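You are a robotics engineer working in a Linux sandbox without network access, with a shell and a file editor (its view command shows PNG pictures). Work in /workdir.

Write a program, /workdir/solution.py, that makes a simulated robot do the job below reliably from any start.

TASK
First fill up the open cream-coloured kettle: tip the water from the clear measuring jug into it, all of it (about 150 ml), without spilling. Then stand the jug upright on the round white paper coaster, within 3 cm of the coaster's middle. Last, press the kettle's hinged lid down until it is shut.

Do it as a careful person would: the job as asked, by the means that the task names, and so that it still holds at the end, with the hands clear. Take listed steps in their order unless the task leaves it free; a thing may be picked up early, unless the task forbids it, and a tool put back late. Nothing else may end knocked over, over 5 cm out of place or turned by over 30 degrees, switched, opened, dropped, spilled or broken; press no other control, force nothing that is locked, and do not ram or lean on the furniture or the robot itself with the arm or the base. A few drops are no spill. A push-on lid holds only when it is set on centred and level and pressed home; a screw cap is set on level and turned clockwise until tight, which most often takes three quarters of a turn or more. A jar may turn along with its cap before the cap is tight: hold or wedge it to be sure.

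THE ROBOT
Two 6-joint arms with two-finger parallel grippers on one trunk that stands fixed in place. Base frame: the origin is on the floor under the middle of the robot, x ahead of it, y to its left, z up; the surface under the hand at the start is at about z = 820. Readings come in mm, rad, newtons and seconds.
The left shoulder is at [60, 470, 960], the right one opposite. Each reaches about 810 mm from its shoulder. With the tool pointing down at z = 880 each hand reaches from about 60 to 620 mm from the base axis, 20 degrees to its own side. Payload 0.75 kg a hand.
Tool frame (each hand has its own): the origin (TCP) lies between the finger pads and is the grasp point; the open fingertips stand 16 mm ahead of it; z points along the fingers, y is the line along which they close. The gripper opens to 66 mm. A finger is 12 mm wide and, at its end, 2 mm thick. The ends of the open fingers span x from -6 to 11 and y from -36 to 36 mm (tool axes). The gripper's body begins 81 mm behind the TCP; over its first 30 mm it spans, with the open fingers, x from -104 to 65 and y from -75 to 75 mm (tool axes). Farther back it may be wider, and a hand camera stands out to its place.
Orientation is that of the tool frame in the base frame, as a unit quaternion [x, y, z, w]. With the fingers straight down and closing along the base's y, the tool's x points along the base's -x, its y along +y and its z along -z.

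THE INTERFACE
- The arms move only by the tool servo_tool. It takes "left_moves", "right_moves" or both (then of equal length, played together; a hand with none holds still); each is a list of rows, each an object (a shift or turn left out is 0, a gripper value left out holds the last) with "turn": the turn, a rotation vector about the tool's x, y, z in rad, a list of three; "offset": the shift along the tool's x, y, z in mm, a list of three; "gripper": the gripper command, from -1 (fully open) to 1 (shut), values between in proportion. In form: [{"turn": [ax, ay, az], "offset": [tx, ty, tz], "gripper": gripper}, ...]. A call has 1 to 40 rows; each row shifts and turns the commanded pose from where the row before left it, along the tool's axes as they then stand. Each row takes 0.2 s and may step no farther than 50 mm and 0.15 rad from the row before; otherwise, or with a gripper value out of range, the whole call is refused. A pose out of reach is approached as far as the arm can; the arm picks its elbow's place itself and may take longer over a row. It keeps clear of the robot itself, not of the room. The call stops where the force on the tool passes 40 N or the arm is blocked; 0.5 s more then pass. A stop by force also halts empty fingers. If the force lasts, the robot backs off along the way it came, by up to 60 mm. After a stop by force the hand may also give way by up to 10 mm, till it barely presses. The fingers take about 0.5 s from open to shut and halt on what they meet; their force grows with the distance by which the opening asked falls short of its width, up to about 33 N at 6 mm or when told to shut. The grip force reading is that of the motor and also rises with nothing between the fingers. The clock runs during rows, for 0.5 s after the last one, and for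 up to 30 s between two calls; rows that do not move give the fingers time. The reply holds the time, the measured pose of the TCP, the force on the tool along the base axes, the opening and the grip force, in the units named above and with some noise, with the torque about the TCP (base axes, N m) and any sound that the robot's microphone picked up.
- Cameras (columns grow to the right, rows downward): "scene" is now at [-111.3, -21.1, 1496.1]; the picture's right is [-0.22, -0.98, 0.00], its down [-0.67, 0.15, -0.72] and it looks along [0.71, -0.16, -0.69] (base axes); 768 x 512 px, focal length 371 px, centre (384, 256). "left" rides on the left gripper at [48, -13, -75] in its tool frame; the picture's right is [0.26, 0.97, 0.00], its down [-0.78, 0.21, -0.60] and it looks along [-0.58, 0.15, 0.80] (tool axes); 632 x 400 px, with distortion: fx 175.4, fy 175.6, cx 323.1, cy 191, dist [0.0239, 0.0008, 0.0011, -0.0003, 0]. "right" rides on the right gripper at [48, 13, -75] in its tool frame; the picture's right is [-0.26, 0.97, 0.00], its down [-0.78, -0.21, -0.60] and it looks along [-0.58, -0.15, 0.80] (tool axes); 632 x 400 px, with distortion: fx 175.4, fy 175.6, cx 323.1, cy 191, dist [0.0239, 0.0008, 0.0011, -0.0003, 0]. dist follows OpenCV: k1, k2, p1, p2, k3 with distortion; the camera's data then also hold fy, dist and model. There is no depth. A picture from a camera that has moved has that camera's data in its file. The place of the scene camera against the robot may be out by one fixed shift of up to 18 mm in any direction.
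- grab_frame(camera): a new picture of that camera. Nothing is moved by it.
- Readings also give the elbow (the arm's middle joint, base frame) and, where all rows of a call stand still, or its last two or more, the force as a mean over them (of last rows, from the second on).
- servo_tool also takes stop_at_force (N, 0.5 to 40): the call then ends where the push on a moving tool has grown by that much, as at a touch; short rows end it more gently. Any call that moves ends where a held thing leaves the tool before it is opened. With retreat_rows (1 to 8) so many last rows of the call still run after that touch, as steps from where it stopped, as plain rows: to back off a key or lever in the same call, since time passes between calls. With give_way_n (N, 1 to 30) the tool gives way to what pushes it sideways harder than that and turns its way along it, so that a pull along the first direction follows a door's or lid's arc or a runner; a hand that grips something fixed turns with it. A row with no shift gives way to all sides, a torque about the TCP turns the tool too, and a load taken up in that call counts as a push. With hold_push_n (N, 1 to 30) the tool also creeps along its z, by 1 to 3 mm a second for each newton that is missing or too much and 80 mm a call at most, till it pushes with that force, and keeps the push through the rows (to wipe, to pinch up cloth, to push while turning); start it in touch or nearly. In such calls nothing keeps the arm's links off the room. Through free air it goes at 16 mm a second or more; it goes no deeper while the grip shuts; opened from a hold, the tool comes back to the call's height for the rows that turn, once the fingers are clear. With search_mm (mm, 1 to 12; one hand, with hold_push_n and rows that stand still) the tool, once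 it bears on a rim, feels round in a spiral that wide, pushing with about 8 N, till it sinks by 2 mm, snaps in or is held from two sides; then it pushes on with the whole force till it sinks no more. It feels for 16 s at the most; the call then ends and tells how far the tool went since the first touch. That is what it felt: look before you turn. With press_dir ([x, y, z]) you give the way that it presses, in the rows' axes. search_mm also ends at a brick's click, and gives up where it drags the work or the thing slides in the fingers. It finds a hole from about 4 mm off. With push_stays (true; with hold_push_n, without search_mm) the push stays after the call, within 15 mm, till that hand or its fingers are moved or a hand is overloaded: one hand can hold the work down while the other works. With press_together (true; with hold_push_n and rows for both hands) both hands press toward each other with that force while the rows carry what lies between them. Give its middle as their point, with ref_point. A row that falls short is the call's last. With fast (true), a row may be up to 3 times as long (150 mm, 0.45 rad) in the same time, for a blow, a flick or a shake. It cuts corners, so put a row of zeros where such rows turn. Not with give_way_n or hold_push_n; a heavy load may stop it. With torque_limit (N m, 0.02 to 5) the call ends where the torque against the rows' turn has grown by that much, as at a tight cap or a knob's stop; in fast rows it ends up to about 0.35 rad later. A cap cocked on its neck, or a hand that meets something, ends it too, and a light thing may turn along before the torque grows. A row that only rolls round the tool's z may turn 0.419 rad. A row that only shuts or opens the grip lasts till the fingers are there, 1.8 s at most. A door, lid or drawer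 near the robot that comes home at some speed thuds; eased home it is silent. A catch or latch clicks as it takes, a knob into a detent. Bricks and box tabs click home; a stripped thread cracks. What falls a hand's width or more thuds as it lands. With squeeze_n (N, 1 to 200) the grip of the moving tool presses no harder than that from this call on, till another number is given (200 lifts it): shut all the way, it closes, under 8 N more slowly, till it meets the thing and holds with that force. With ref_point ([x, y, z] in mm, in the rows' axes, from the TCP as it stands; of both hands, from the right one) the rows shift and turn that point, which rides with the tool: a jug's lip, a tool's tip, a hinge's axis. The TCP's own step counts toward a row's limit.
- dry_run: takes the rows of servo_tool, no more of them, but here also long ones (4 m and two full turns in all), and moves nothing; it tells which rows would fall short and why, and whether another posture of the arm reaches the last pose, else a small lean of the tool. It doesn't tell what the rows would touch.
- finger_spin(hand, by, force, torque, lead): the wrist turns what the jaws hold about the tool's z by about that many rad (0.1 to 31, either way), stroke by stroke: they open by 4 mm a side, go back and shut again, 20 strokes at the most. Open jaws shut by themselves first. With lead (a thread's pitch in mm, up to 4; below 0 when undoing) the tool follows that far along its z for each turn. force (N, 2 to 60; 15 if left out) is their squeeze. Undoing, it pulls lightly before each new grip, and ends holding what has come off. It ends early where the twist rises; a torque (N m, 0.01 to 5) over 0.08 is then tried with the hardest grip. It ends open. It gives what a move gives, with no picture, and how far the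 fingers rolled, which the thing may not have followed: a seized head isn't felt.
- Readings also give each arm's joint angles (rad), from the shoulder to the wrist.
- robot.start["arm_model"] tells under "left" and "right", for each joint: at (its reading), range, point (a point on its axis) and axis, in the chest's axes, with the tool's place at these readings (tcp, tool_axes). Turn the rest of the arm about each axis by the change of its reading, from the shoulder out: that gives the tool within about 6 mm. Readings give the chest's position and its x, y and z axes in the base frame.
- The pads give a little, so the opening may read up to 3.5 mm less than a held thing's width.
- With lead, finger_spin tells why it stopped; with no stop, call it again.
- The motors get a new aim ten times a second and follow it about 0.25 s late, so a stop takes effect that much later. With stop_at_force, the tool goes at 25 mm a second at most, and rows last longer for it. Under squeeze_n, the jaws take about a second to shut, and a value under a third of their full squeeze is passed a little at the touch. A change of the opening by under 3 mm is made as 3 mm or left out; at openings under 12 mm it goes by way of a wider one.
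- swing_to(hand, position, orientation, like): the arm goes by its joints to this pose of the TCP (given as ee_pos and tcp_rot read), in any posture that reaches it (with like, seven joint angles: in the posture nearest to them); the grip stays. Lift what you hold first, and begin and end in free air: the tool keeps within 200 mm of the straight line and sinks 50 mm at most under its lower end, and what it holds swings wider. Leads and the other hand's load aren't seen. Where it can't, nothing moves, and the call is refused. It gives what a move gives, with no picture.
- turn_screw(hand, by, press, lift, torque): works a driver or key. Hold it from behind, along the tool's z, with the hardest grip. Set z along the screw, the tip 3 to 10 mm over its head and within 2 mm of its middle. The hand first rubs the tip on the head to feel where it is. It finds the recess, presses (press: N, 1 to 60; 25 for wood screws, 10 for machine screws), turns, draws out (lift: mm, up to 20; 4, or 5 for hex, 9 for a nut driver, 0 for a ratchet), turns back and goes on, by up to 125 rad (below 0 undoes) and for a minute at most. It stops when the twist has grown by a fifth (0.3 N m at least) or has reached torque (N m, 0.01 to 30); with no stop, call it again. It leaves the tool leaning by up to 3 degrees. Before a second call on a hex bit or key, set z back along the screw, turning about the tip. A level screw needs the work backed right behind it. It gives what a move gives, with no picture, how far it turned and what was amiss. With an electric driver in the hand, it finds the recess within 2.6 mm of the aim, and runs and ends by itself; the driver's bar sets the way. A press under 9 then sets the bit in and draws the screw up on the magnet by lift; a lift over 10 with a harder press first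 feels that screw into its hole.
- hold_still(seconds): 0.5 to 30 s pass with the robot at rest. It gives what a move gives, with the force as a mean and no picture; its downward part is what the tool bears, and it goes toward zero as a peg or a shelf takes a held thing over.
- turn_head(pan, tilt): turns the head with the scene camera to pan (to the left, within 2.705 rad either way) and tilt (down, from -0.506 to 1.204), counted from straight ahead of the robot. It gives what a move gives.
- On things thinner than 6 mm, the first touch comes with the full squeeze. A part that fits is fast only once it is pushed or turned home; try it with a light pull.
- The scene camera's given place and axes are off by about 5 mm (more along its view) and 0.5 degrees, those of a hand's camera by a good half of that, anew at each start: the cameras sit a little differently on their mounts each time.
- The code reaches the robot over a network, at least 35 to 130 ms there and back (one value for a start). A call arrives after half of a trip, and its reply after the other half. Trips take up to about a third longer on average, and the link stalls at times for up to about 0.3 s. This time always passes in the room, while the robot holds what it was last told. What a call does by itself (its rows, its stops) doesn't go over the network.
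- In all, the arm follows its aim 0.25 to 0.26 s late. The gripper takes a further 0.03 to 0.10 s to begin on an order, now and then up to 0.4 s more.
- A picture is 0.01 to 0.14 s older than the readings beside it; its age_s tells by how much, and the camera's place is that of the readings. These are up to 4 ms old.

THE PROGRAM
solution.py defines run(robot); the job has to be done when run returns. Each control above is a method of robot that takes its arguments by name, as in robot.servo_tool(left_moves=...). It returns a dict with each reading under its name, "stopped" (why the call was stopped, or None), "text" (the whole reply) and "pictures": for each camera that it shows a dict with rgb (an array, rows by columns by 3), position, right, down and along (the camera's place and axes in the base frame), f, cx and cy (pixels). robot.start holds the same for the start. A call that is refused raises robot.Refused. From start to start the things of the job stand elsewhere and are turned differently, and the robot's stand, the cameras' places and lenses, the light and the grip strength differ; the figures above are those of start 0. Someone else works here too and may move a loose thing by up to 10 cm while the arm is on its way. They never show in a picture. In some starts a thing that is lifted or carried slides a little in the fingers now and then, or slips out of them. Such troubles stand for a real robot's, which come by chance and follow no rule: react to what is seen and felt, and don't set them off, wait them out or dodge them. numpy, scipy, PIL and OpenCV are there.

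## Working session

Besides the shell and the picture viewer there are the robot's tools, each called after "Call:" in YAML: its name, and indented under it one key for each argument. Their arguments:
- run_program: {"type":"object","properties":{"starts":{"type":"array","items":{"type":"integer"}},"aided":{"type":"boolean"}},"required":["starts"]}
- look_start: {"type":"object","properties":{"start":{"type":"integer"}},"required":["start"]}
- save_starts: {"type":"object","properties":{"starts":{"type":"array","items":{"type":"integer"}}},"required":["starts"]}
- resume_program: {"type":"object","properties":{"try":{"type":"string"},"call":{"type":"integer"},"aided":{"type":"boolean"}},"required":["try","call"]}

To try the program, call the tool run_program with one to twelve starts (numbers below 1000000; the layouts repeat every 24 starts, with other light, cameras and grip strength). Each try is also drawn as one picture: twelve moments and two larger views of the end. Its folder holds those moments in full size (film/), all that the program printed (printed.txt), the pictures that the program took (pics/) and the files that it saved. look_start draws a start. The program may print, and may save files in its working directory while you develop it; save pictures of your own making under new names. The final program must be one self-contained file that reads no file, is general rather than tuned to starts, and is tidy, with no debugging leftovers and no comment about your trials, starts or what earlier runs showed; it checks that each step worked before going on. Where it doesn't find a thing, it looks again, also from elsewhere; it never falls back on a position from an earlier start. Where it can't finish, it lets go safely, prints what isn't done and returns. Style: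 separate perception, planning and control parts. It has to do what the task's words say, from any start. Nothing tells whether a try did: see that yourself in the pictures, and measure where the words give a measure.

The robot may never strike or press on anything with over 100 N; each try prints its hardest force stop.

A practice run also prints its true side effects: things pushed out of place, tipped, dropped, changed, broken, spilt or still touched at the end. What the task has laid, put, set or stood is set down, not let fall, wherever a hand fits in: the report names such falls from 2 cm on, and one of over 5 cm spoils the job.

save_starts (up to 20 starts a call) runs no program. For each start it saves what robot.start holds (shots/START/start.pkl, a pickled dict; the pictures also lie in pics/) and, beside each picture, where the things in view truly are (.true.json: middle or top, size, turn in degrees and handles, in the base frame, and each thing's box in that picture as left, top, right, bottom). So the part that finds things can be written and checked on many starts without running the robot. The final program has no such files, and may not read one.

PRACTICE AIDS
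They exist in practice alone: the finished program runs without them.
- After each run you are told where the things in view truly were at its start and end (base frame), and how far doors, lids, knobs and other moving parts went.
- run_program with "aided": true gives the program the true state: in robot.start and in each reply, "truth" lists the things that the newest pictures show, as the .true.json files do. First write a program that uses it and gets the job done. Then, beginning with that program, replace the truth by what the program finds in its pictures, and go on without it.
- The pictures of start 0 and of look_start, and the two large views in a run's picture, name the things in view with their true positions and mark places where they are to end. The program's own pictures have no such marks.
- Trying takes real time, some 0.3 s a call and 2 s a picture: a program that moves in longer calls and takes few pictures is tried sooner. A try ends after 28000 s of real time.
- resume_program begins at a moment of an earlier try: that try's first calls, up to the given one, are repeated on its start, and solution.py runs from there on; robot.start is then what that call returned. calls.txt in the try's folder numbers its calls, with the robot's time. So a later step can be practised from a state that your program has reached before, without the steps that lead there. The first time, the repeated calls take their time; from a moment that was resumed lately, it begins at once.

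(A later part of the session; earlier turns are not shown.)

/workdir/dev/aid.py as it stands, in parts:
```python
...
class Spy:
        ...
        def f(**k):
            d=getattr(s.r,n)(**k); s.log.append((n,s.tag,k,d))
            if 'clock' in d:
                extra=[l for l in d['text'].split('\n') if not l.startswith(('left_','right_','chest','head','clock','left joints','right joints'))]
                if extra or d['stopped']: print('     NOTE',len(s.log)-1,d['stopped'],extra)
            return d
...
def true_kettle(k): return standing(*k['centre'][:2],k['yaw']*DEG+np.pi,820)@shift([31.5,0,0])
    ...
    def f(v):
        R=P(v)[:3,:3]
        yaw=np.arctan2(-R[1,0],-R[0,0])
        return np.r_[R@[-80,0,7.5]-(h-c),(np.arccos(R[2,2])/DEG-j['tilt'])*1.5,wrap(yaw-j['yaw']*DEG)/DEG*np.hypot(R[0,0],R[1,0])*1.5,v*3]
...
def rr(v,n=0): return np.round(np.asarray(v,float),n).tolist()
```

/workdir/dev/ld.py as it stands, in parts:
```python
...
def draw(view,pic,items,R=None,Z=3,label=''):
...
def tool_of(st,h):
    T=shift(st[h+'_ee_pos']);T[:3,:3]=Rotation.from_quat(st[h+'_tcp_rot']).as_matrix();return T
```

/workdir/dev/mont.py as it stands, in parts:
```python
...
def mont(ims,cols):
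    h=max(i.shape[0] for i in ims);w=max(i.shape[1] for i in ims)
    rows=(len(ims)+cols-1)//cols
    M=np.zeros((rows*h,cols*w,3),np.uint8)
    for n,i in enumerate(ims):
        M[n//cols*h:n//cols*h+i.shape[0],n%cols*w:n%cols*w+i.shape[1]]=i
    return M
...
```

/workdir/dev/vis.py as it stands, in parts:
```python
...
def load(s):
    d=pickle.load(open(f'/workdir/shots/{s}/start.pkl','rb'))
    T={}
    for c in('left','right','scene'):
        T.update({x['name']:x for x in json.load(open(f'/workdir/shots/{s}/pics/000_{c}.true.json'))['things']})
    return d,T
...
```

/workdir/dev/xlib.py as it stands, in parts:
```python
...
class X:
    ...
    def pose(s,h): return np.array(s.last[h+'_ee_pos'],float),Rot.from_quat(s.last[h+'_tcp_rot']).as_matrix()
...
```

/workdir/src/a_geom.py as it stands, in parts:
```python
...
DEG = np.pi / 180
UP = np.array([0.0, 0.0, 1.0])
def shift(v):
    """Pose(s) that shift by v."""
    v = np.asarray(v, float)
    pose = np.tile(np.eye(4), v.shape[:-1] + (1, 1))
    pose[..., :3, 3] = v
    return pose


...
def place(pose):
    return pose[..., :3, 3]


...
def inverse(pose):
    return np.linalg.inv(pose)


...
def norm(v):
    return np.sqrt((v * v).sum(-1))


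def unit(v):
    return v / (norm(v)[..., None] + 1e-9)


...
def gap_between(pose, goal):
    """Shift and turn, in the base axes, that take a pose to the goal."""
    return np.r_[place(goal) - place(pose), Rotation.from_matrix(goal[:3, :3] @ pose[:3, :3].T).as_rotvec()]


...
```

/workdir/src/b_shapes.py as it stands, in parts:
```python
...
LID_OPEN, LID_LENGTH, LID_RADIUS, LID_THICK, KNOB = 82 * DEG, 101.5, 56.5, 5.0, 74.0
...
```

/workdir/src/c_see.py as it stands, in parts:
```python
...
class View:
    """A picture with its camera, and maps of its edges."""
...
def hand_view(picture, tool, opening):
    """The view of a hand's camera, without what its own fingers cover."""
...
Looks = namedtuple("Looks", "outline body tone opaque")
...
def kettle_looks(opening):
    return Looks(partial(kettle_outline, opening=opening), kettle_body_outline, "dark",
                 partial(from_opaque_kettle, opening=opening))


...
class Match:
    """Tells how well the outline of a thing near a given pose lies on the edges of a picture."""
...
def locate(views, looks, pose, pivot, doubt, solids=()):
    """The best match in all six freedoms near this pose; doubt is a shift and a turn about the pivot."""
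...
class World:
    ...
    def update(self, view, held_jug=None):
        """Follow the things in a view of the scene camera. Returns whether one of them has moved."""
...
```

View /workdir/m1.png

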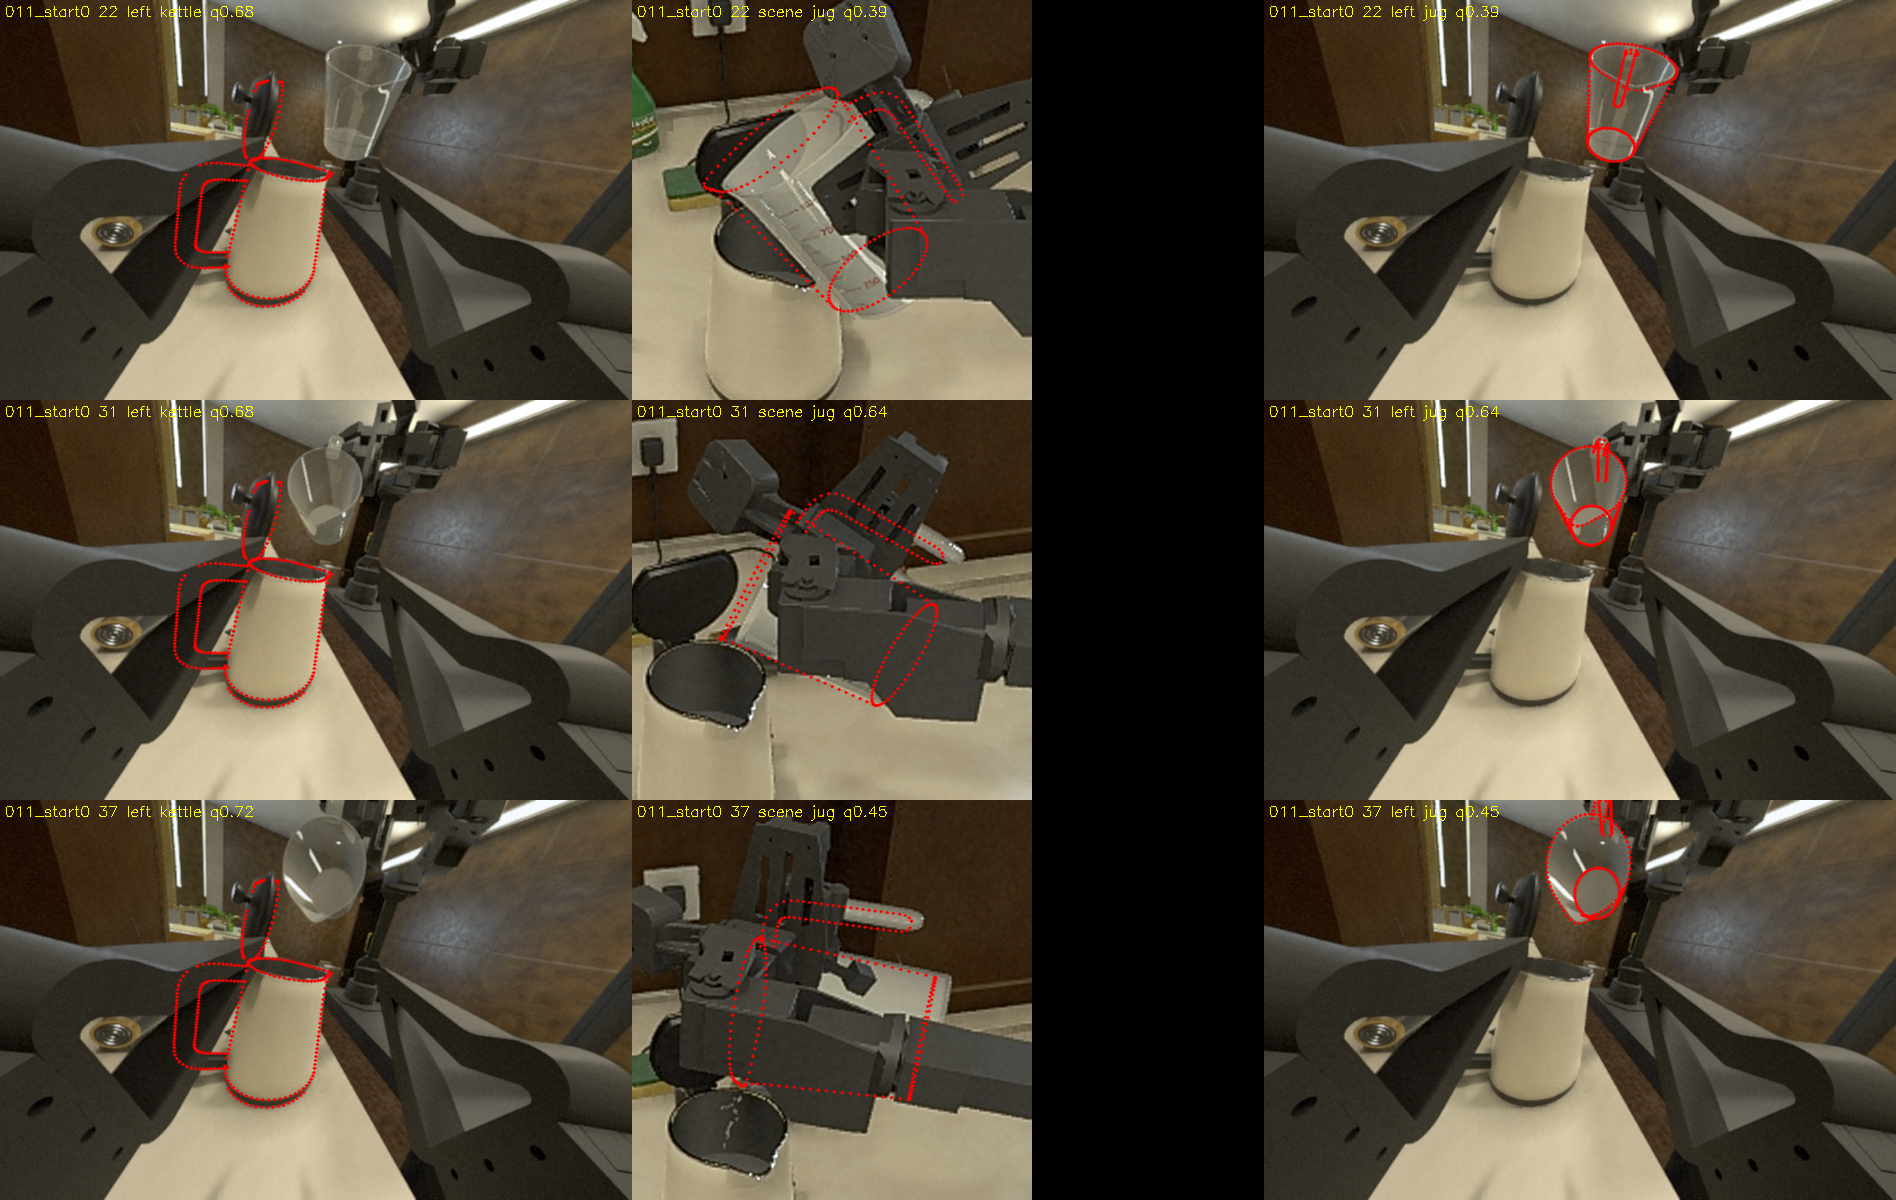

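```bash
cd /workdir/dev && cat > q1.py <<'EOF'
from ld import *
# errors of the jug's middle in the kettle's frame, along / across the observer's ray
for D in sorted(glob.glob('/workdir/runs/%s_start*'%sys.argv[1])):
    L=pickle.load(open(D+'/log.pkl','rb'));F=pickle.load(open(D+'/fits.pkl','rb'))
    print(D);K=None
    for n,poses,what,p0,p1,q in F:
        if what=='kettle': K=p0;qk=q
        if what=='jug' and len(poses)==2:
            T={}
            for x in L[:n+1]: T.update({t['name']:t for t in x[3].get('truth') or []})
            Kt=true_kettle(T['kettle']);c=np.array(T['measuring jug']['centre'])
            cb=place(p1@shift([-11.5,0,72.5]))
            e=(cb-place(K))-(c-place(Kt))
            r=unit(cb-place(poses[1]));h=unit(np.cross(r,UP));v=np.cross(h,r)
            rs=unit(cb-place(poses[0]))
            print(n,'q%.2f %.2f'%(qk,q),'err',rr(e),'ray/right/up',rr([e@r,e@h,e@v]),'scene ray',rr(e@rs),'dist',rr(norm(cb-place(poses[1]))),'angle',rr(np.arccos(r@rs)/DEG))
EOF
python3 q1.py 011; python3 - <<'EOF'
import cv2
im=cv2.imread('/workdir/m1.png');cv2.imwrite('/workdir/m2.png',cv2.resize(im[440:730,160:400],None,fx=4,fy=4,interpolation=cv2.INTER_CUBIC))
EOF
```

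```text
/workdir/runs/011_start0
22 q0.68 0.39 err [12.0, 16.0, 2.0] ray/right/up [-19.0, -3.0, 5.0] scene ray 3.0 dist 346.0 angle 103.0
25 q0.70 0.49 err [10.0, 13.0, 4.0] ray/right/up [-15.0, -5.0, 5.0] scene ray -0.0 dist 405.0 angle 87.0
28 q0.70 0.63 err [10.0, 12.0, 3.0] ray/right/up [-15.0, -5.0, 4.0] scene ray 1.0 dist 399.0 angle 88.0
31 q0.68 0.64 err [10.0, 12.0, 2.0] ray/right/up [-15.0, -5.0, 4.0] scene ray 2.0 dist 392.0 angle 90.0
34 q0.68 0.47 err [8.0, 10.0, 0.0] ray/right/up [-12.0, -4.0, 3.0] scene ray 3.0 dist 385.0 angle 93.0
37 q0.72 0.45 err [6.0, 8.0, 1.0] ray/right/up [-9.0, -3.0, 3.0] scene ray 2.0 dist 375.0 angle 95.0
41 q0.72 0.63 err [6.0, 7.0, 2.0] ray/right/up [-7.0, -4.0, 5.0] scene ray 2.0 dist 358.0 angle 97.0
/workdir/runs/011_start1
26 q0.70 0.45 err [1.0, -2.0, 2.0] ray/right/up [3.0, 1.0, 2.0] scene ray 1.0 dist 315.0 angle 38.0
29 q0.70 0.44 err [-4.0, -0.0, 5.0] ray/right/up [-3.0, 3.0, 5.0] scene ray -5.0 dist 356.0 angle 33.0
32 q0.70 0.49 err [-6.0, 2.0, 4.0] ray/right/up [-6.0, 2.0, 4.0] scene ray -7.0 dist 360.0 angle 33.0
35 q0.70 0.49 err [-8.0, 3.0, 3.0] ray/right/up [-8.0, 3.0, 3.0] scene ray -9.0 dist 356.0 angle 34.0
38 q0.71 0.56 err [-9.0, 3.0, 2.0] ray/right/up [-9.0, 2.0, 3.0] scene ray -9.0 dist 355.0 angle 35.0
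41 q0.71 0.61 err [-10.0, 2.0, -0.0] ray/right/up [-10.0, 4.0, 2.0] scene ray -9.0 dist 348.0 angle 37.0
45 q0.71 0.63 err [-12.0, 1.0, 0.0] ray/right/up [-10.0, 5.0, 3.0] scene ray -10.0 dist 345.0 angle 39.0
/workdir/runs/011_start12
46 q0.66 0.39 err [1.0, -3.0, -1.0] ray/right/up [2.0, -2.0, -1.0] scene ray 2.0 dist 281.0 angle 108.0
49 q0.66 0.41 err [2.0, -3.0, 0.0] ray/right/up [2.0, -3.0, -0.0] scene ray 2.0 dist 336.0 angle 101.0
52 q0.64 0.39 err [-1.0, -1.0, 1.0] ray/right/up [2.0, 1.0, 1.0] scene ray -1.0 dist 339.0 angle 100.0
55 q0.66 0.38 err [-2.0, -1.0, 1.0] ray/right/up [2.0, 1.0, 1.0] scene ray -2.0 dist 339.0 angle 100.0
58 q0.67 0.37 err [-3.0, 1.0, -1.0] ray/right/up [0.0, 4.0, -1.0] scene ray -3.0 dist 341.0 angle 99.0
61 q0.64 0.38 err [-4.0, 2.0, -0.0] ray/right/up [-0.0, 5.0, -0.0] scene ray -4.0 dist 346.0 angle 98.0
65 q0.64 0.41 err [-5.0, 7.0, -1.0] ray/right/up [-5.0, 6.0, 0.0] scene ray -5.0 dist 353.0 angle 95.0
/workdir/runs/011_start14
48 q0.57 0.34 err [-9.0, -0.0, 10.0] ray/right/up [4.0, -8.0, 9.0] scene ray -12.0 dist 213.0 angle 114.0
51 q0.55 0.45 err [0.0, -1.0, 8.0] ray/right/up [-5.0, 0.0, 7.0] scene ray -4.0 dist 226.0 angle 95.0
54 q0.59 0.48 err [1.0, 0.0, 8.0] ray/right/up [-3.0, 1.0, 7.0] scene ray -4.0 dist 224.0 angle 100.0
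57 q0.56 0.51 err [1.0, 0.0, 7.0] ray/right/up [-3.0, 1.0, 6.0] scene ray -3.0 dist 214.0 angle 104.0
60 q0.56 0.57 err [1.0, -2.0, 8.0] ray/right/up [-4.0, -0.0, 6.0] scene ray -3.0 dist 205.0 angle 109.0
63 q0.57 0.45 err [-0.0, 0.0, 6.0] ray/right/up [-1.0, 0.0, 6.0] scene ray -4.0 dist 197.0 angle 118.0
67 q0.58 0.47 err [3.0, -2.0, 6.0] ray/right/up [-4.0, 1.0, 5.0] scene ray -0.0 dist 186.0 angle 126.0
/workdir/runs/011_start3
21 q0.61 0.51 err [1.0, -6.0, 2.0] ray/right/up [-4.0, 3.0, 4.0] scene ray -1.0 dist 295.0 angle 90.0
24 q0.63 0.55 err [1.0, -7.0, 2.0] ray/right/up [-6.0, 3.0, 2.0] scene ray -0.0 dist 290.0 angle 86.0
27 q0.62 0.53 err [0.0, -7.0, 1.0] ray/right/up [-6.0, 2.0, 2.0] scene ray -1.0 dist 295.0 angle 87.0
30 q0.62 0.57 err [-0.0, -6.0, 1.0] ray/right/up [-6.0, 2.0, 2.0] scene ray -1.0 dist 300.0 angle 88.0
33 q0.62 0.57 err [-1.0, -7.0, 0.0] ray/right/up [-6.0, 2.0, 2.0] scene ray -1.0 dist 308.0 angle 88.0
36 q0.63 0.56 err [-2.0, -6.0, -0.0] ray/right/up [-6.0, 0.0, 2.0] scene ray -2.0 dist 316.0 angle 87.0
40 q0.61 0.55 err [-4.0, -7.0, -0.0] ray/right/up [-7.0, -0.0, 3.0] scene ray -3.0 dist 325.0 angle 85.0
/workdir/runs/011_start5
23 q0.65 0.51 err [1.0, -1.0, 1.0] ray/right/up [-0.0, 1.0, 2.0] scene ray 0.0 dist 306.0 angle 110.0
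26 q0.64 0.52 err [2.0, -0.0, 5.0] ray/right/up [0.0, 2.0, 5.0] scene ray -2.0 dist 265.0 angle 107.0
29 q0.64 0.53 err [1.0, -1.0, 3.0] ray/right/up [0.0, 1.0, 3.0] scene ray -1.0 dist 259.0 angle 112.0
32 q0.65 0.50 err [1.0, -3.0, 2.0] ray/right/up [-2.0, 2.0, 2.0] scene ray 1.0 dist 266.0 angle 113.0
35 q0.64 0.52 err [1.0, -3.0, 1.0] ray/right/up [-3.0, 1.0, 2.0] scene ray 1.0 dist 273.0 angle 112.0
38 q0.40 0.53 err [2.0, -3.0, 0.0] ray/right/up [-2.0, 2.0, 1.0] scene ray 2.0 dist 284.0 angle 111.0
42 q0.40 0.56 err [3.0, -6.0, 0.0] ray/right/up [-4.0, 4.0, 3.0] scene ray 4.0 dist 264.0 angle 111.0
/workdir/runs/011_start8
49 q0.67 0.54 err [1.0, -6.0, 3.0] ray/right/up [-5.0, -0.0, 4.0] scene ray -1.0 dist 406.0 angle 104.0
52 q0.65 0.53 err [2.0, -5.0, 2.0] ray/right/up [-5.0, 1.0, 2.0] scene ray 0.0 dist 387.0 angle 97.0
55 q0.67 0.57 err [2.0, -4.0, 1.0] ray/right/up [-5.0, 1.0, 2.0] scene ray 1.0 dist 387.0 angle 97.0
58 q0.67 0.57 err [2.0, -5.0, 0.0] ray/right/up [-5.0, 2.0, 1.0] scene ray 2.0 dist 379.0 angle 100.0
61 q0.67 0.57 err [4.0, -5.0, 0.0] ray/right/up [-6.0, 3.0, 1.0] scene ray 3.0 dist 374.0 angle 102.0
64 q0.66 0.63 err [4.0, -6.0, 0.0] ray/right/up [-6.0, 2.0, 1.0] scene ray 3.0 dist 367.0 angle 106.0
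68 q0.66 0.64 err [4.0, -5.0, 0.0] ray/right/up [-6.0, 2.0, 1.0] scene ray 3.0 dist 357.0 angle 111.0
/workdir/runs/011_start9
21 q0.66 0.46 err [1.0, -2.0, 5.0] ray/right/up [1.0, 1.0, 5.0] scene ray -3.0 dist 326.0 angle 89.0
24 q0.65 0.53 err [1.0, -2.0, 4.0] ray/right/up [-1.0, 2.0, 4.0] scene ray -2.0 dist 252.0 angle 92.0
27 q0.66 0.54 err [-0.0, -3.0, 2.0] ray/right/up [-2.0, 0.0, 3.0] scene ray -2.0 dist 253.0 angle 95.0
30 q0.66 0.51 err [-2.0, -3.0, 1.0] ray/right/up [-3.0, -1.0, 2.0] scene ray -1.0 dist 260.0 angle 98.0
33 q0.65 0.51 err [-1.0, -2.0, -0.0] ray/right/up [-3.0, -0.0, 0.0] scene ray -0.0 dist 269.0 angle 97.0
36 q0.65 0.54 err [-3.0, -2.0, 0.0] ray/right/up [-3.0, -2.0, 1.0] scene ray -2.0 dist 280.0 angle 96.0
40 q0.66 0.55 err [-4.0, -3.0, 1.0] ray/right/up [-4.0, -2.0, 3.0] scene ray -3.0 dist 292.0 angle 92.0
```

View /workdir/m2.png

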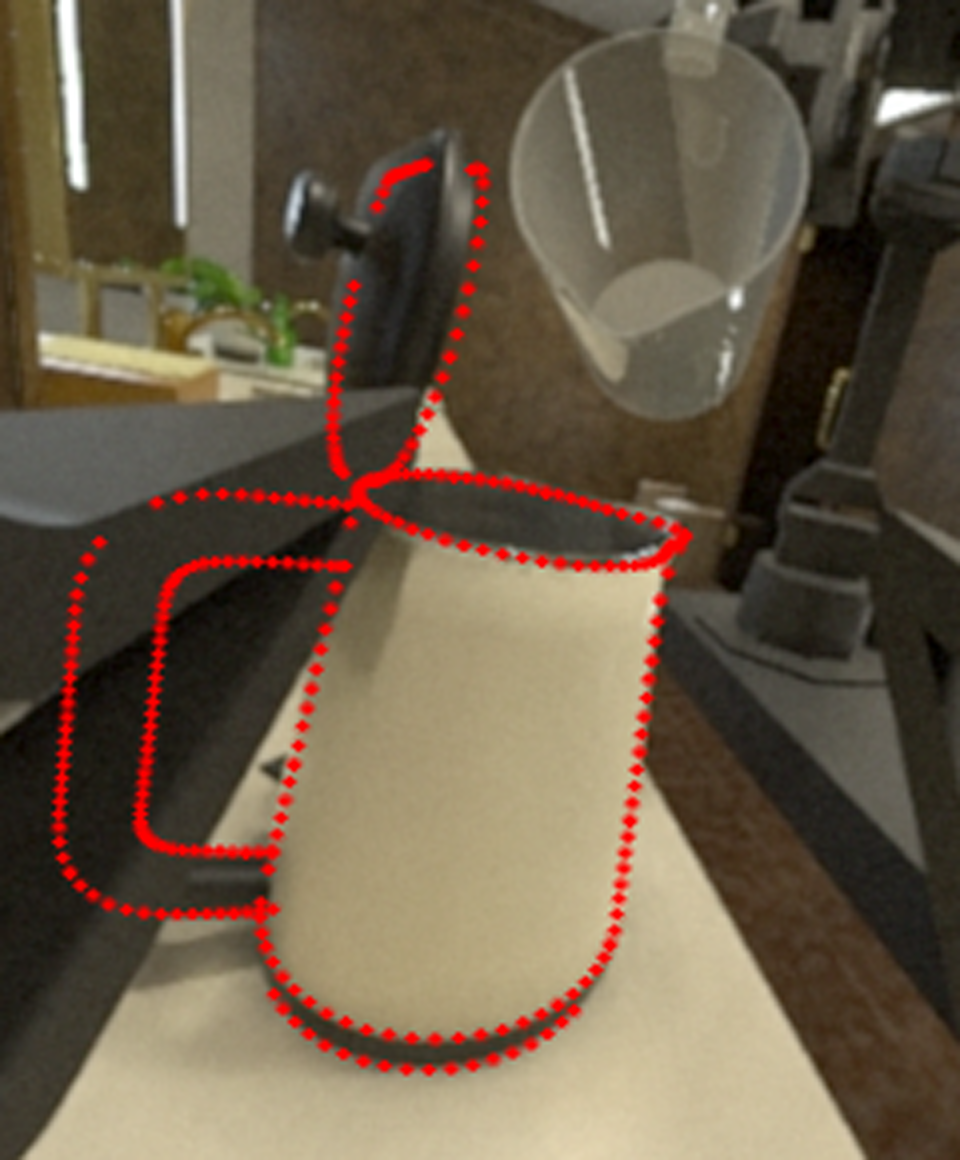

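```bash
cd /workdir/dev && cat > q2.py <<'EOF'
from ld import *
ims=[]
for D in sorted(glob.glob('/workdir/runs/011_start*')):
    L=pickle.load(open(D+'/log.pkl','rb'));F=pickle.load(open(D+'/fits.pkl','rb'))
    ks=[f for f in F if f[2]=='kettle']
    for n,poses,what,p0,p1,q in (ks[0],ks[-1]):
        c,p=list(L[n][3]['pictures'].items())[0]
        v=View(p);v.pose=poses[0]
        looks=Looks(partial(lid_outline,opening=LID_OPEN),None,'dark',None)
        ims.append(draw(v,p,[(Match(v,looks,p1),p1)],R=55,Z=4,label=f'{D[-10:]} {n} q{q:.2f}'))
cv2.imwrite('../m1.png',vis.mont(ims,4))
EOF
python3 q2.py
```

```text
(no output)
```

View /workdir/m1.png

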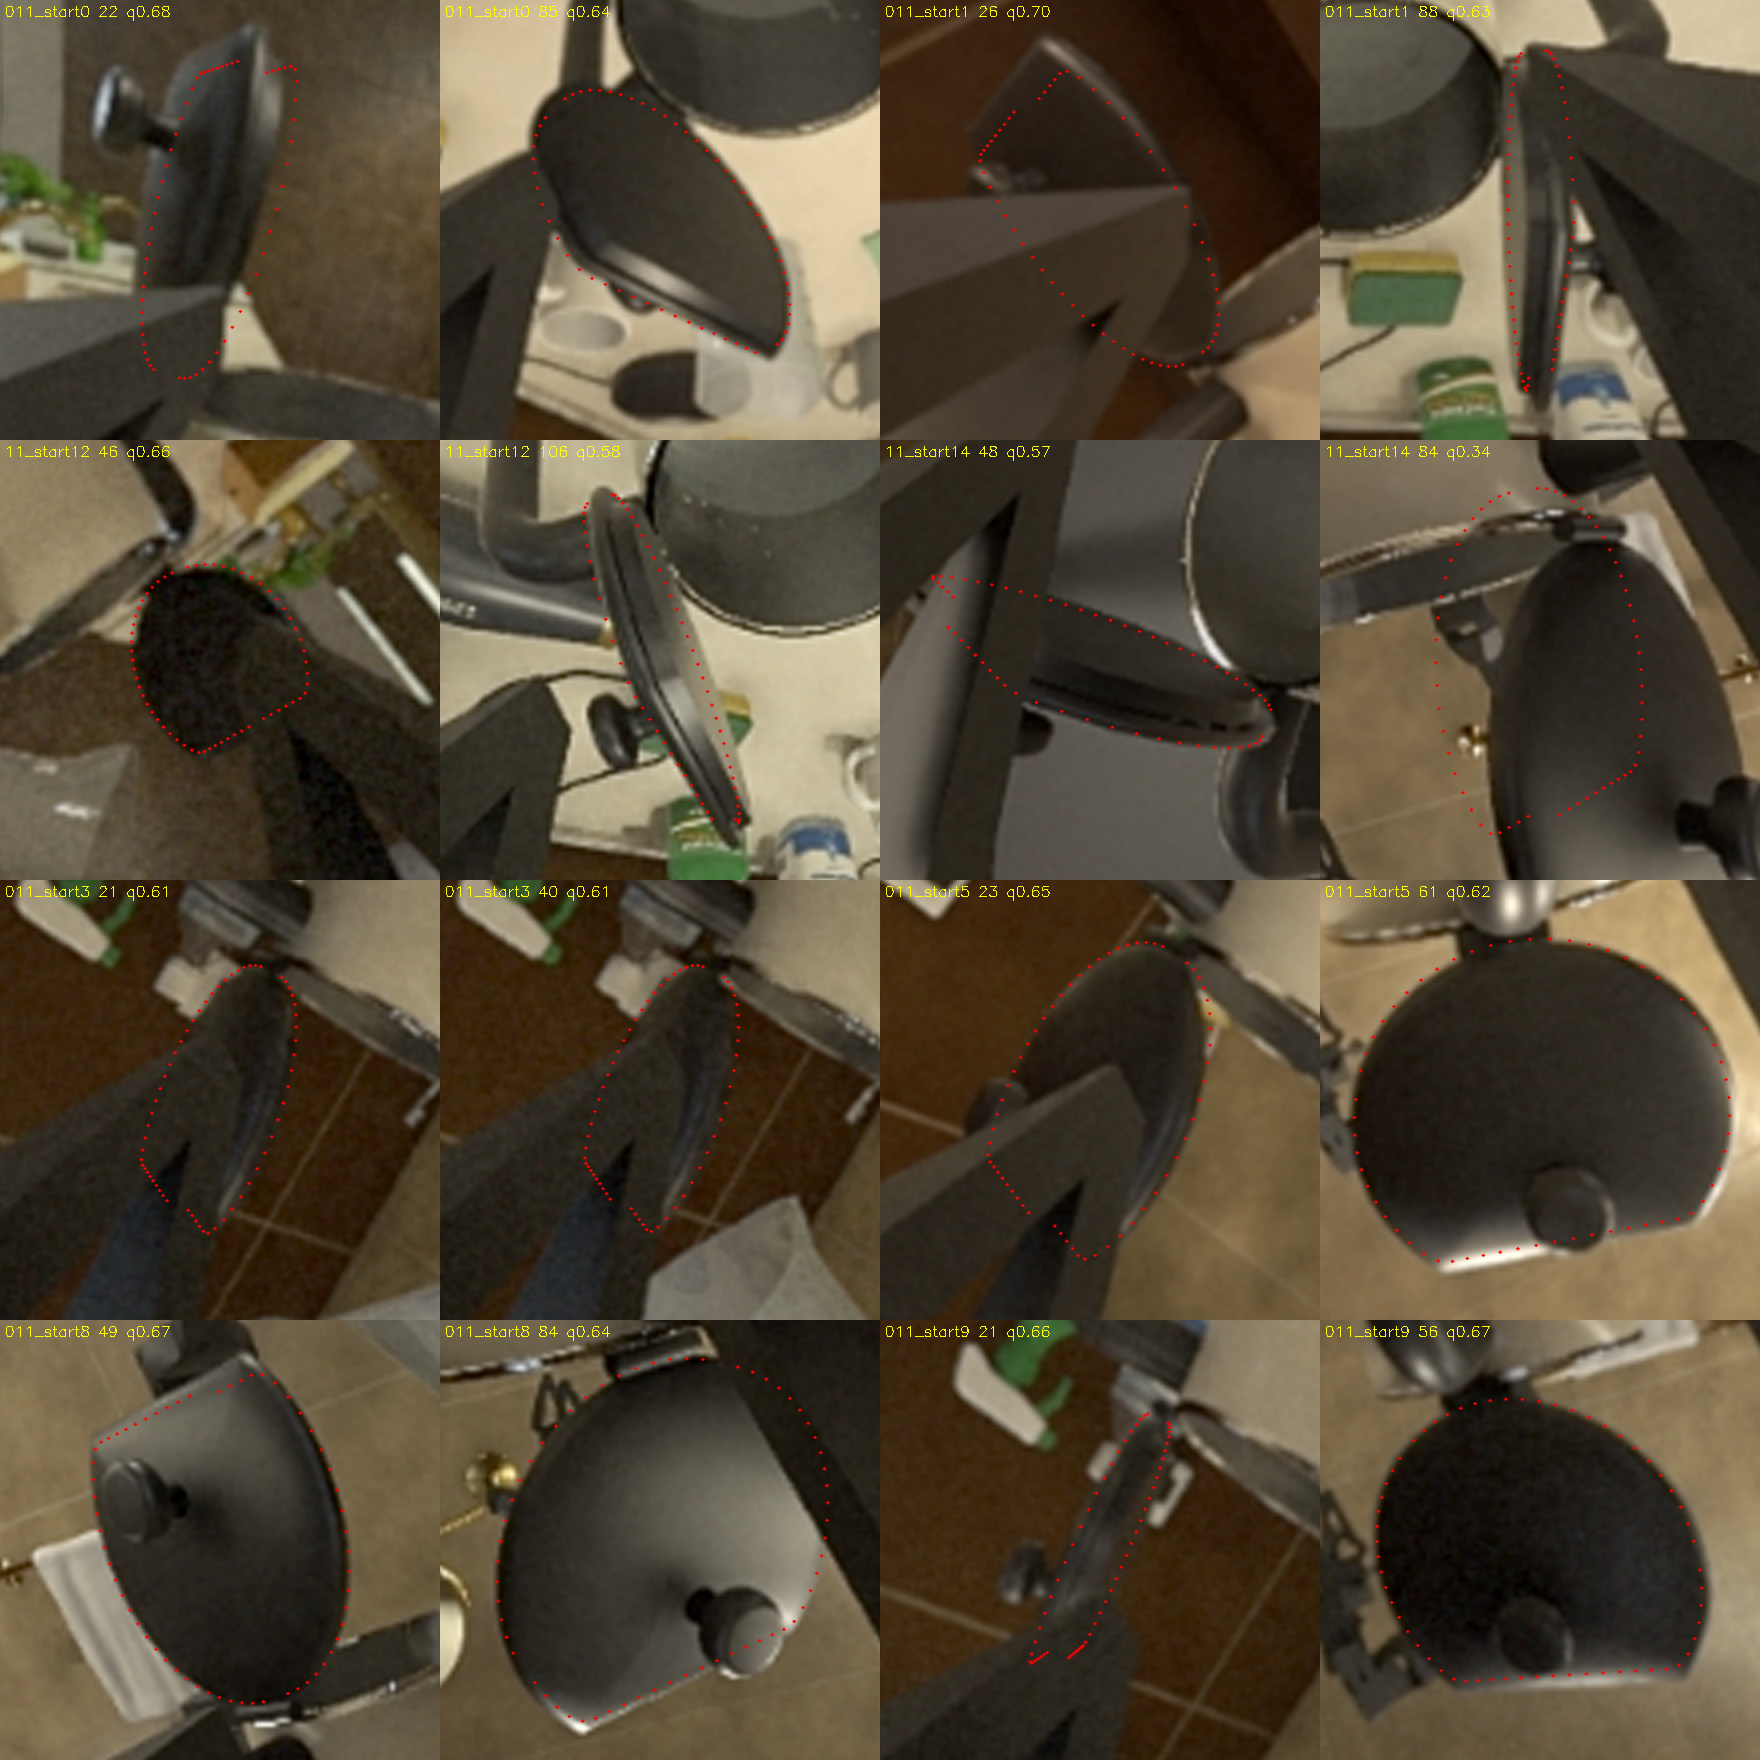

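```bash
cd /workdir/dev && cat > q3.py <<'EOF'
from ld import *
def getview(L,n,pose):
    c,p=list(L[n][3]['pictures'].items())[0]
    st=[x[3] for x in L[:n+1] if 'left_ee_pos' in x[3]][-1]
    v=hand_view(p,tool_of(st,c),st[c+'_grip_width']);tool=pose@inverse(v.pose)@tool_of(st,c);v.pose=pose
    return v,p,tool
if __name__=='__main__':
  ims=[]
  for s,nn in ((0,22),(1,26),(14,84),(14,48)):
    D='/workdir/runs/011_start%d'%s
    L=pickle.load(open(D+'/log.pkl','rb'));F=pickle.load(open(D+'/fits.pkl','rb'))
    n,poses,what,p0,p1,q=[f for f in F if f[0]==nn][0]
    v,p,tool=getview(L,n,poses[0]);looks=kettle_looks(LID_OPEN)
    for doubt in ((13,.06),(20,.1),(40,.2)):
        t=time.time();f=locate([v],looks,p0,place(tool),doubt);pv=inverse(p0)@shift(place(tool))
        print(s,doubt,'q%.3f'%f.quality,rr(gap_between(p0@pv,f.pose@pv)*[1,1,1,57,57,57],1),'%.2f'%(time.time()-t))
        ims.append(draw(v,p,[(Match(v,looks,f.pose),f.pose)],Z=1,label=f'{s} {doubt} q{f.quality:.2f}'))
  cv2.imwrite('../m1.png',vis.mont(ims,3))
EOF
python3 q3.py
```

```text
0 (13, 0.06) q0.680 [9.9, 5.0, 7.2, -1.0, 0.7, 1.2] 0.13
0 (20, 0.1) q0.692 [15.3, 5.3, 6.8, -1.2, 1.1, 0.2] 0.09
0 (40, 0.2) q0.725 [32.3, 1.5, 6.6, -1.1, 1.7, -4.2] 0.12
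1 (13, 0.06) q0.703 [5.9, 14.5, -5.1, 0.1, 2.3, -0.4] 0.11
1 (20, 0.1) q0.706 [6.0, 15.6, -5.2, 0.2, 2.2, -0.7] 0.13
1 (40, 0.2) q0.707 [6.8, 16.3, -5.2, 0.2, 2.3, -0.9] 0.15
14 (13, 0.06) q0.344 [-5.6, 30.8, -15.1, -0.7, -1.4, -0.2] 0.15
14 (20, 0.1) q0.348 [-5.4, 31.8, -16.8, -0.5, -1.5, 0.4] 0.14
14 (40, 0.2) q0.349 [-5.5, 36.4, -11.0, -2.2, -2.3, 1.3] 0.11
14 (13, 0.06) q0.569 [4.9, -0.1, 3.9, 3.4, -3.8, 0.4] 0.12
14 (20, 0.1) q0.569 [4.0, -0.6, 4.6, 3.4, -4.2, 0.1] 0.12
14 (40, 0.2) q0.569 [4.5, -0.5, 4.7, 3.5, -4.1, 0.3] 0.12
```

View /workdir/m1.png

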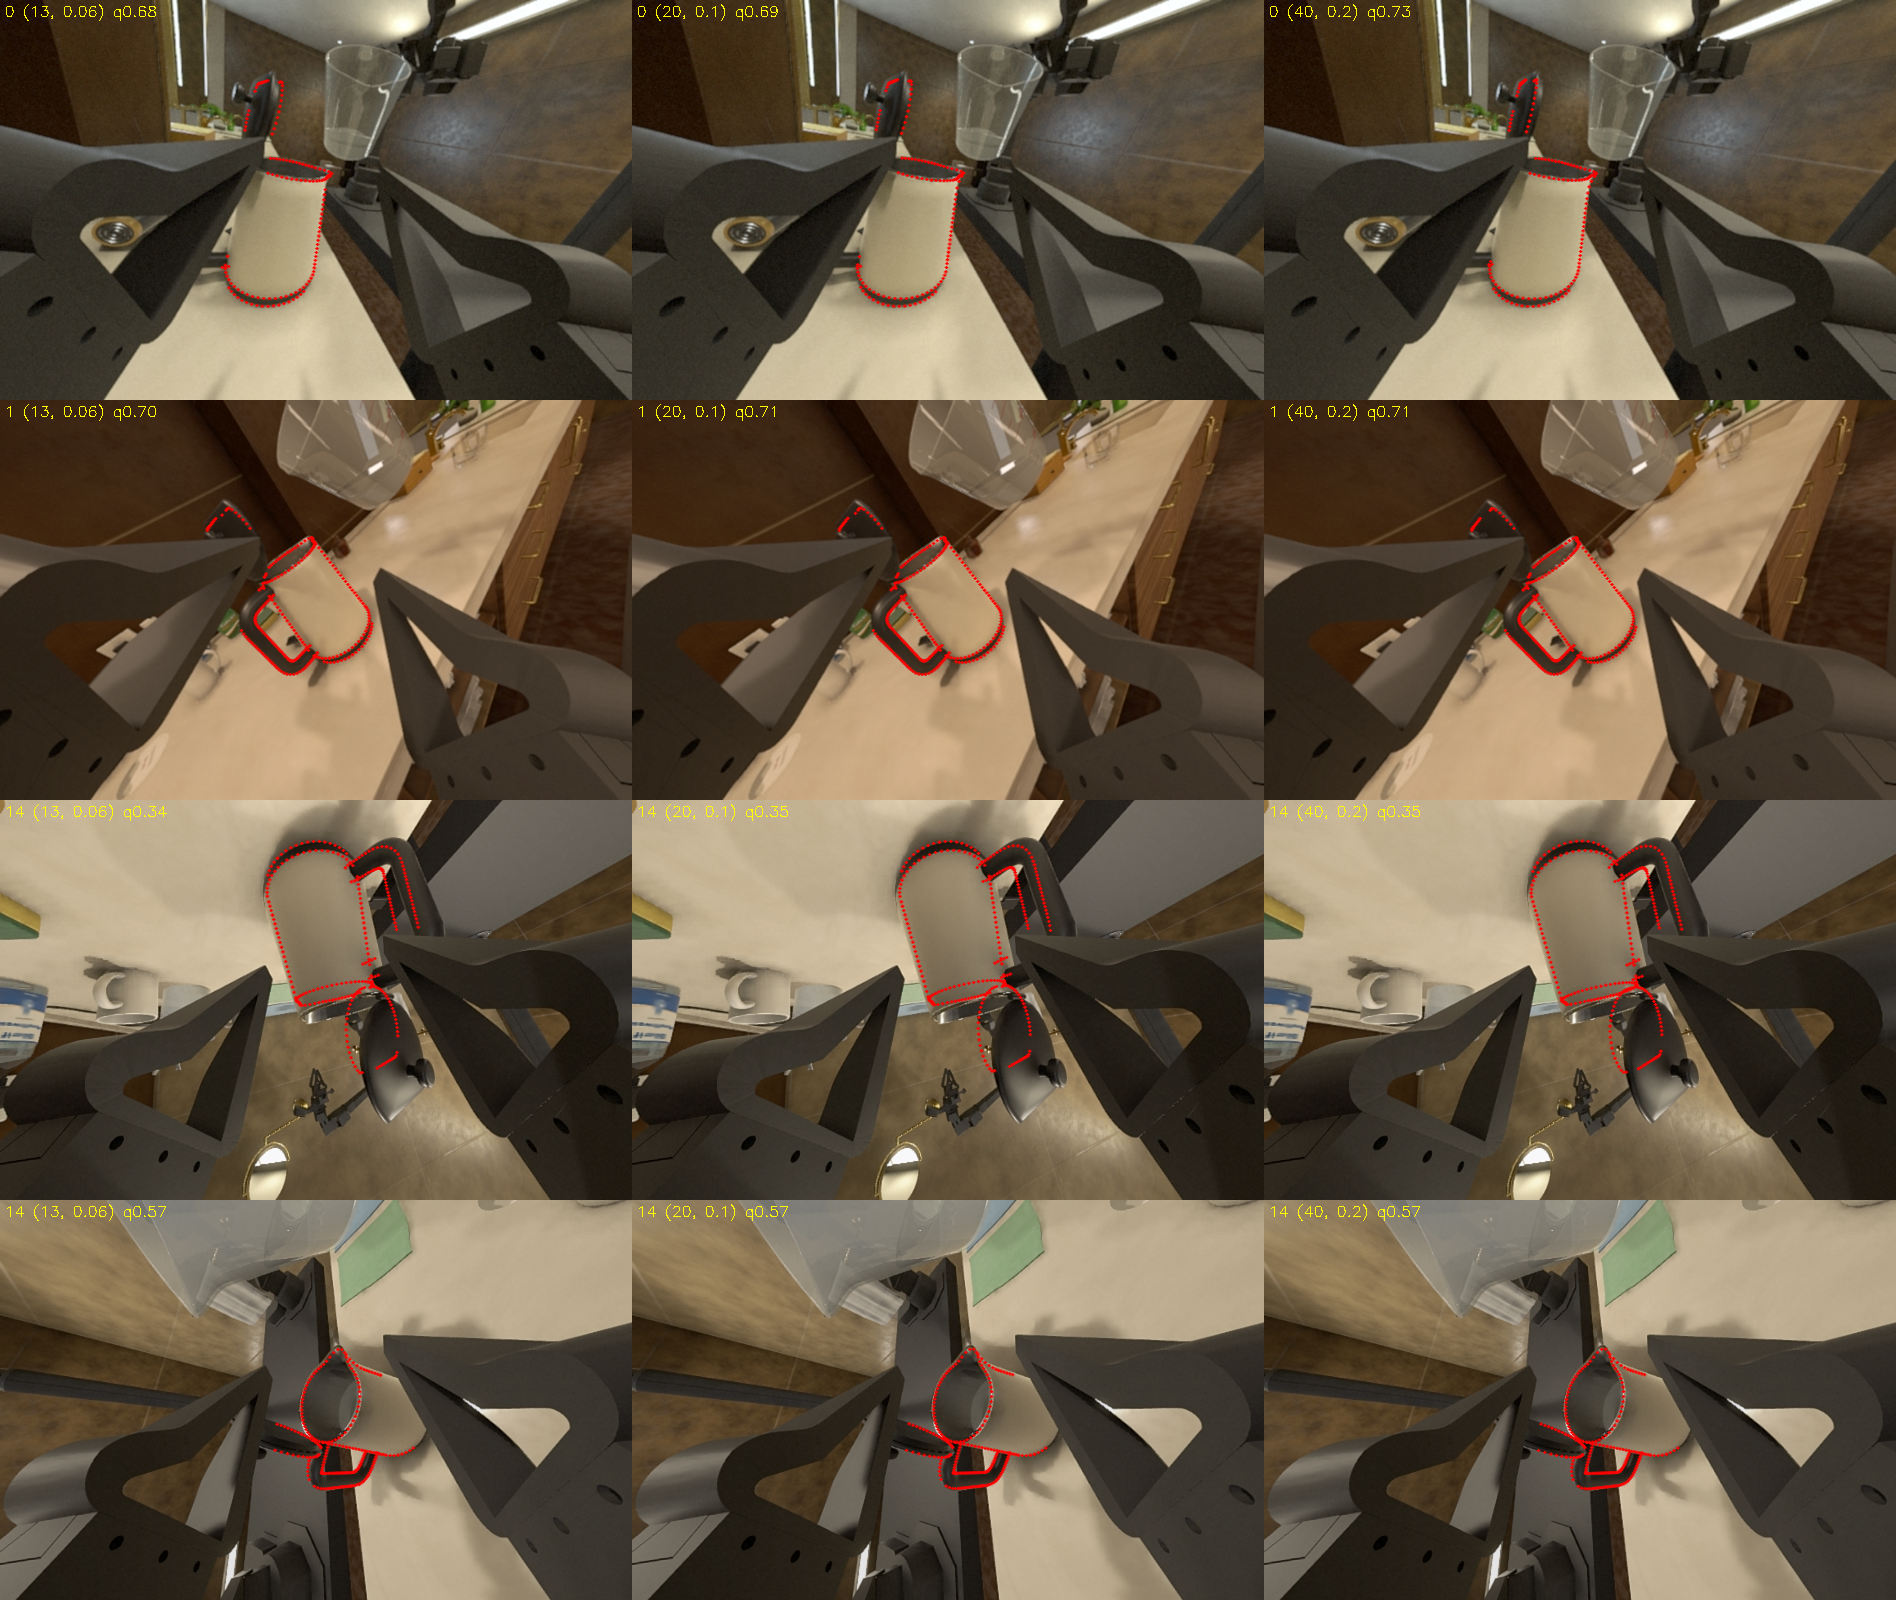

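```bash
cd /workdir/dev && cat > q4.py <<'EOF'
from q3 import *
ims=[]
for s,nn in ((0,22),(1,26),(14,84),(14,48),(5,61),(8,84)):
    D='/workdir/runs/011_start%d'%s
    L=pickle.load(open(D+'/log.pkl','rb'));F=pickle.load(open(D+'/fits.pkl','rb'))
    n,poses,what,p0,p1,q=[f for f in F if f[0]==nn][0]
    v,p,tool=getview(L,n,poses[0]);looks=kettle_looks(LID_OPEN)
    print(s,{k:x for k,x in p.items() if k not in('rgb','right','down','along')})
    ims.append(draw(v,p,[(Match(v,looks,p0),p0)],Z=1,label=f'{s} prior'))
cv2.imwrite('../m1.png',vis.mont(ims,3))
EOF
python3 q4.py
```

```text
0 {'position': array([ 507.2,  123.7, 1084.2]), 'f': 175.4, 'cx': 323.1, 'cy': 191.0, 'fy': 175.6, 'dist': array([ 0.0239,  0.0008,  0.0011, -0.0003,  0.    ]), 'model': 'radial', 'age_s': 0.118}
1 {'position': array([ 214. , -142.2, 1081.5]), 'f': 175.4, 'cx': 323.1, 'cy': 191.0, 'fy': 175.6, 'dist': array([ 0.0239,  0.0008,  0.0011, -0.0003,  0.    ]), 'model': 'radial', 'age_s': 0.087}
14 {'position': array([ 468.8, -348.8, 1053.1]), 'f': 175.4, 'cx': 323.1, 'cy': 191.0, 'fy': 175.6, 'dist': array([ 0.0239,  0.0008,  0.0011, -0.0003,  0.    ]), 'model': 'radial', 'age_s': 0.118}
14 {'position': array([ 535.9, -218.7, 1194.9]), 'f': 175.4, 'cx': 323.1, 'cy': 191.0, 'fy': 175.6, 'dist': array([ 0.0239,  0.0008,  0.0011, -0.0003,  0.    ]), 'model': 'radial', 'age_s': 0.12}
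5 {'position': array([ 510.8, -364.4,  978.7]), 'f': 175.4, 'cx': 323.1, 'cy': 191.0, 'fy': 175.6, 'dist': array([ 0.0239,  0.0008,  0.0011, -0.0003,  0.    ]), 'model': 'radial', 'age_s': 0.018}
8 {'position': array([ 521.7, -349.4,  979. ]), 'f': 175.4, 'cx': 323.1, 'cy': 191.0, 'fy': 175.6, 'dist': array([ 0.0239,  0.0008,  0.0011, -0.0003,  0.    ]), 'model': 'radial', 'age_s': 0.052}
```

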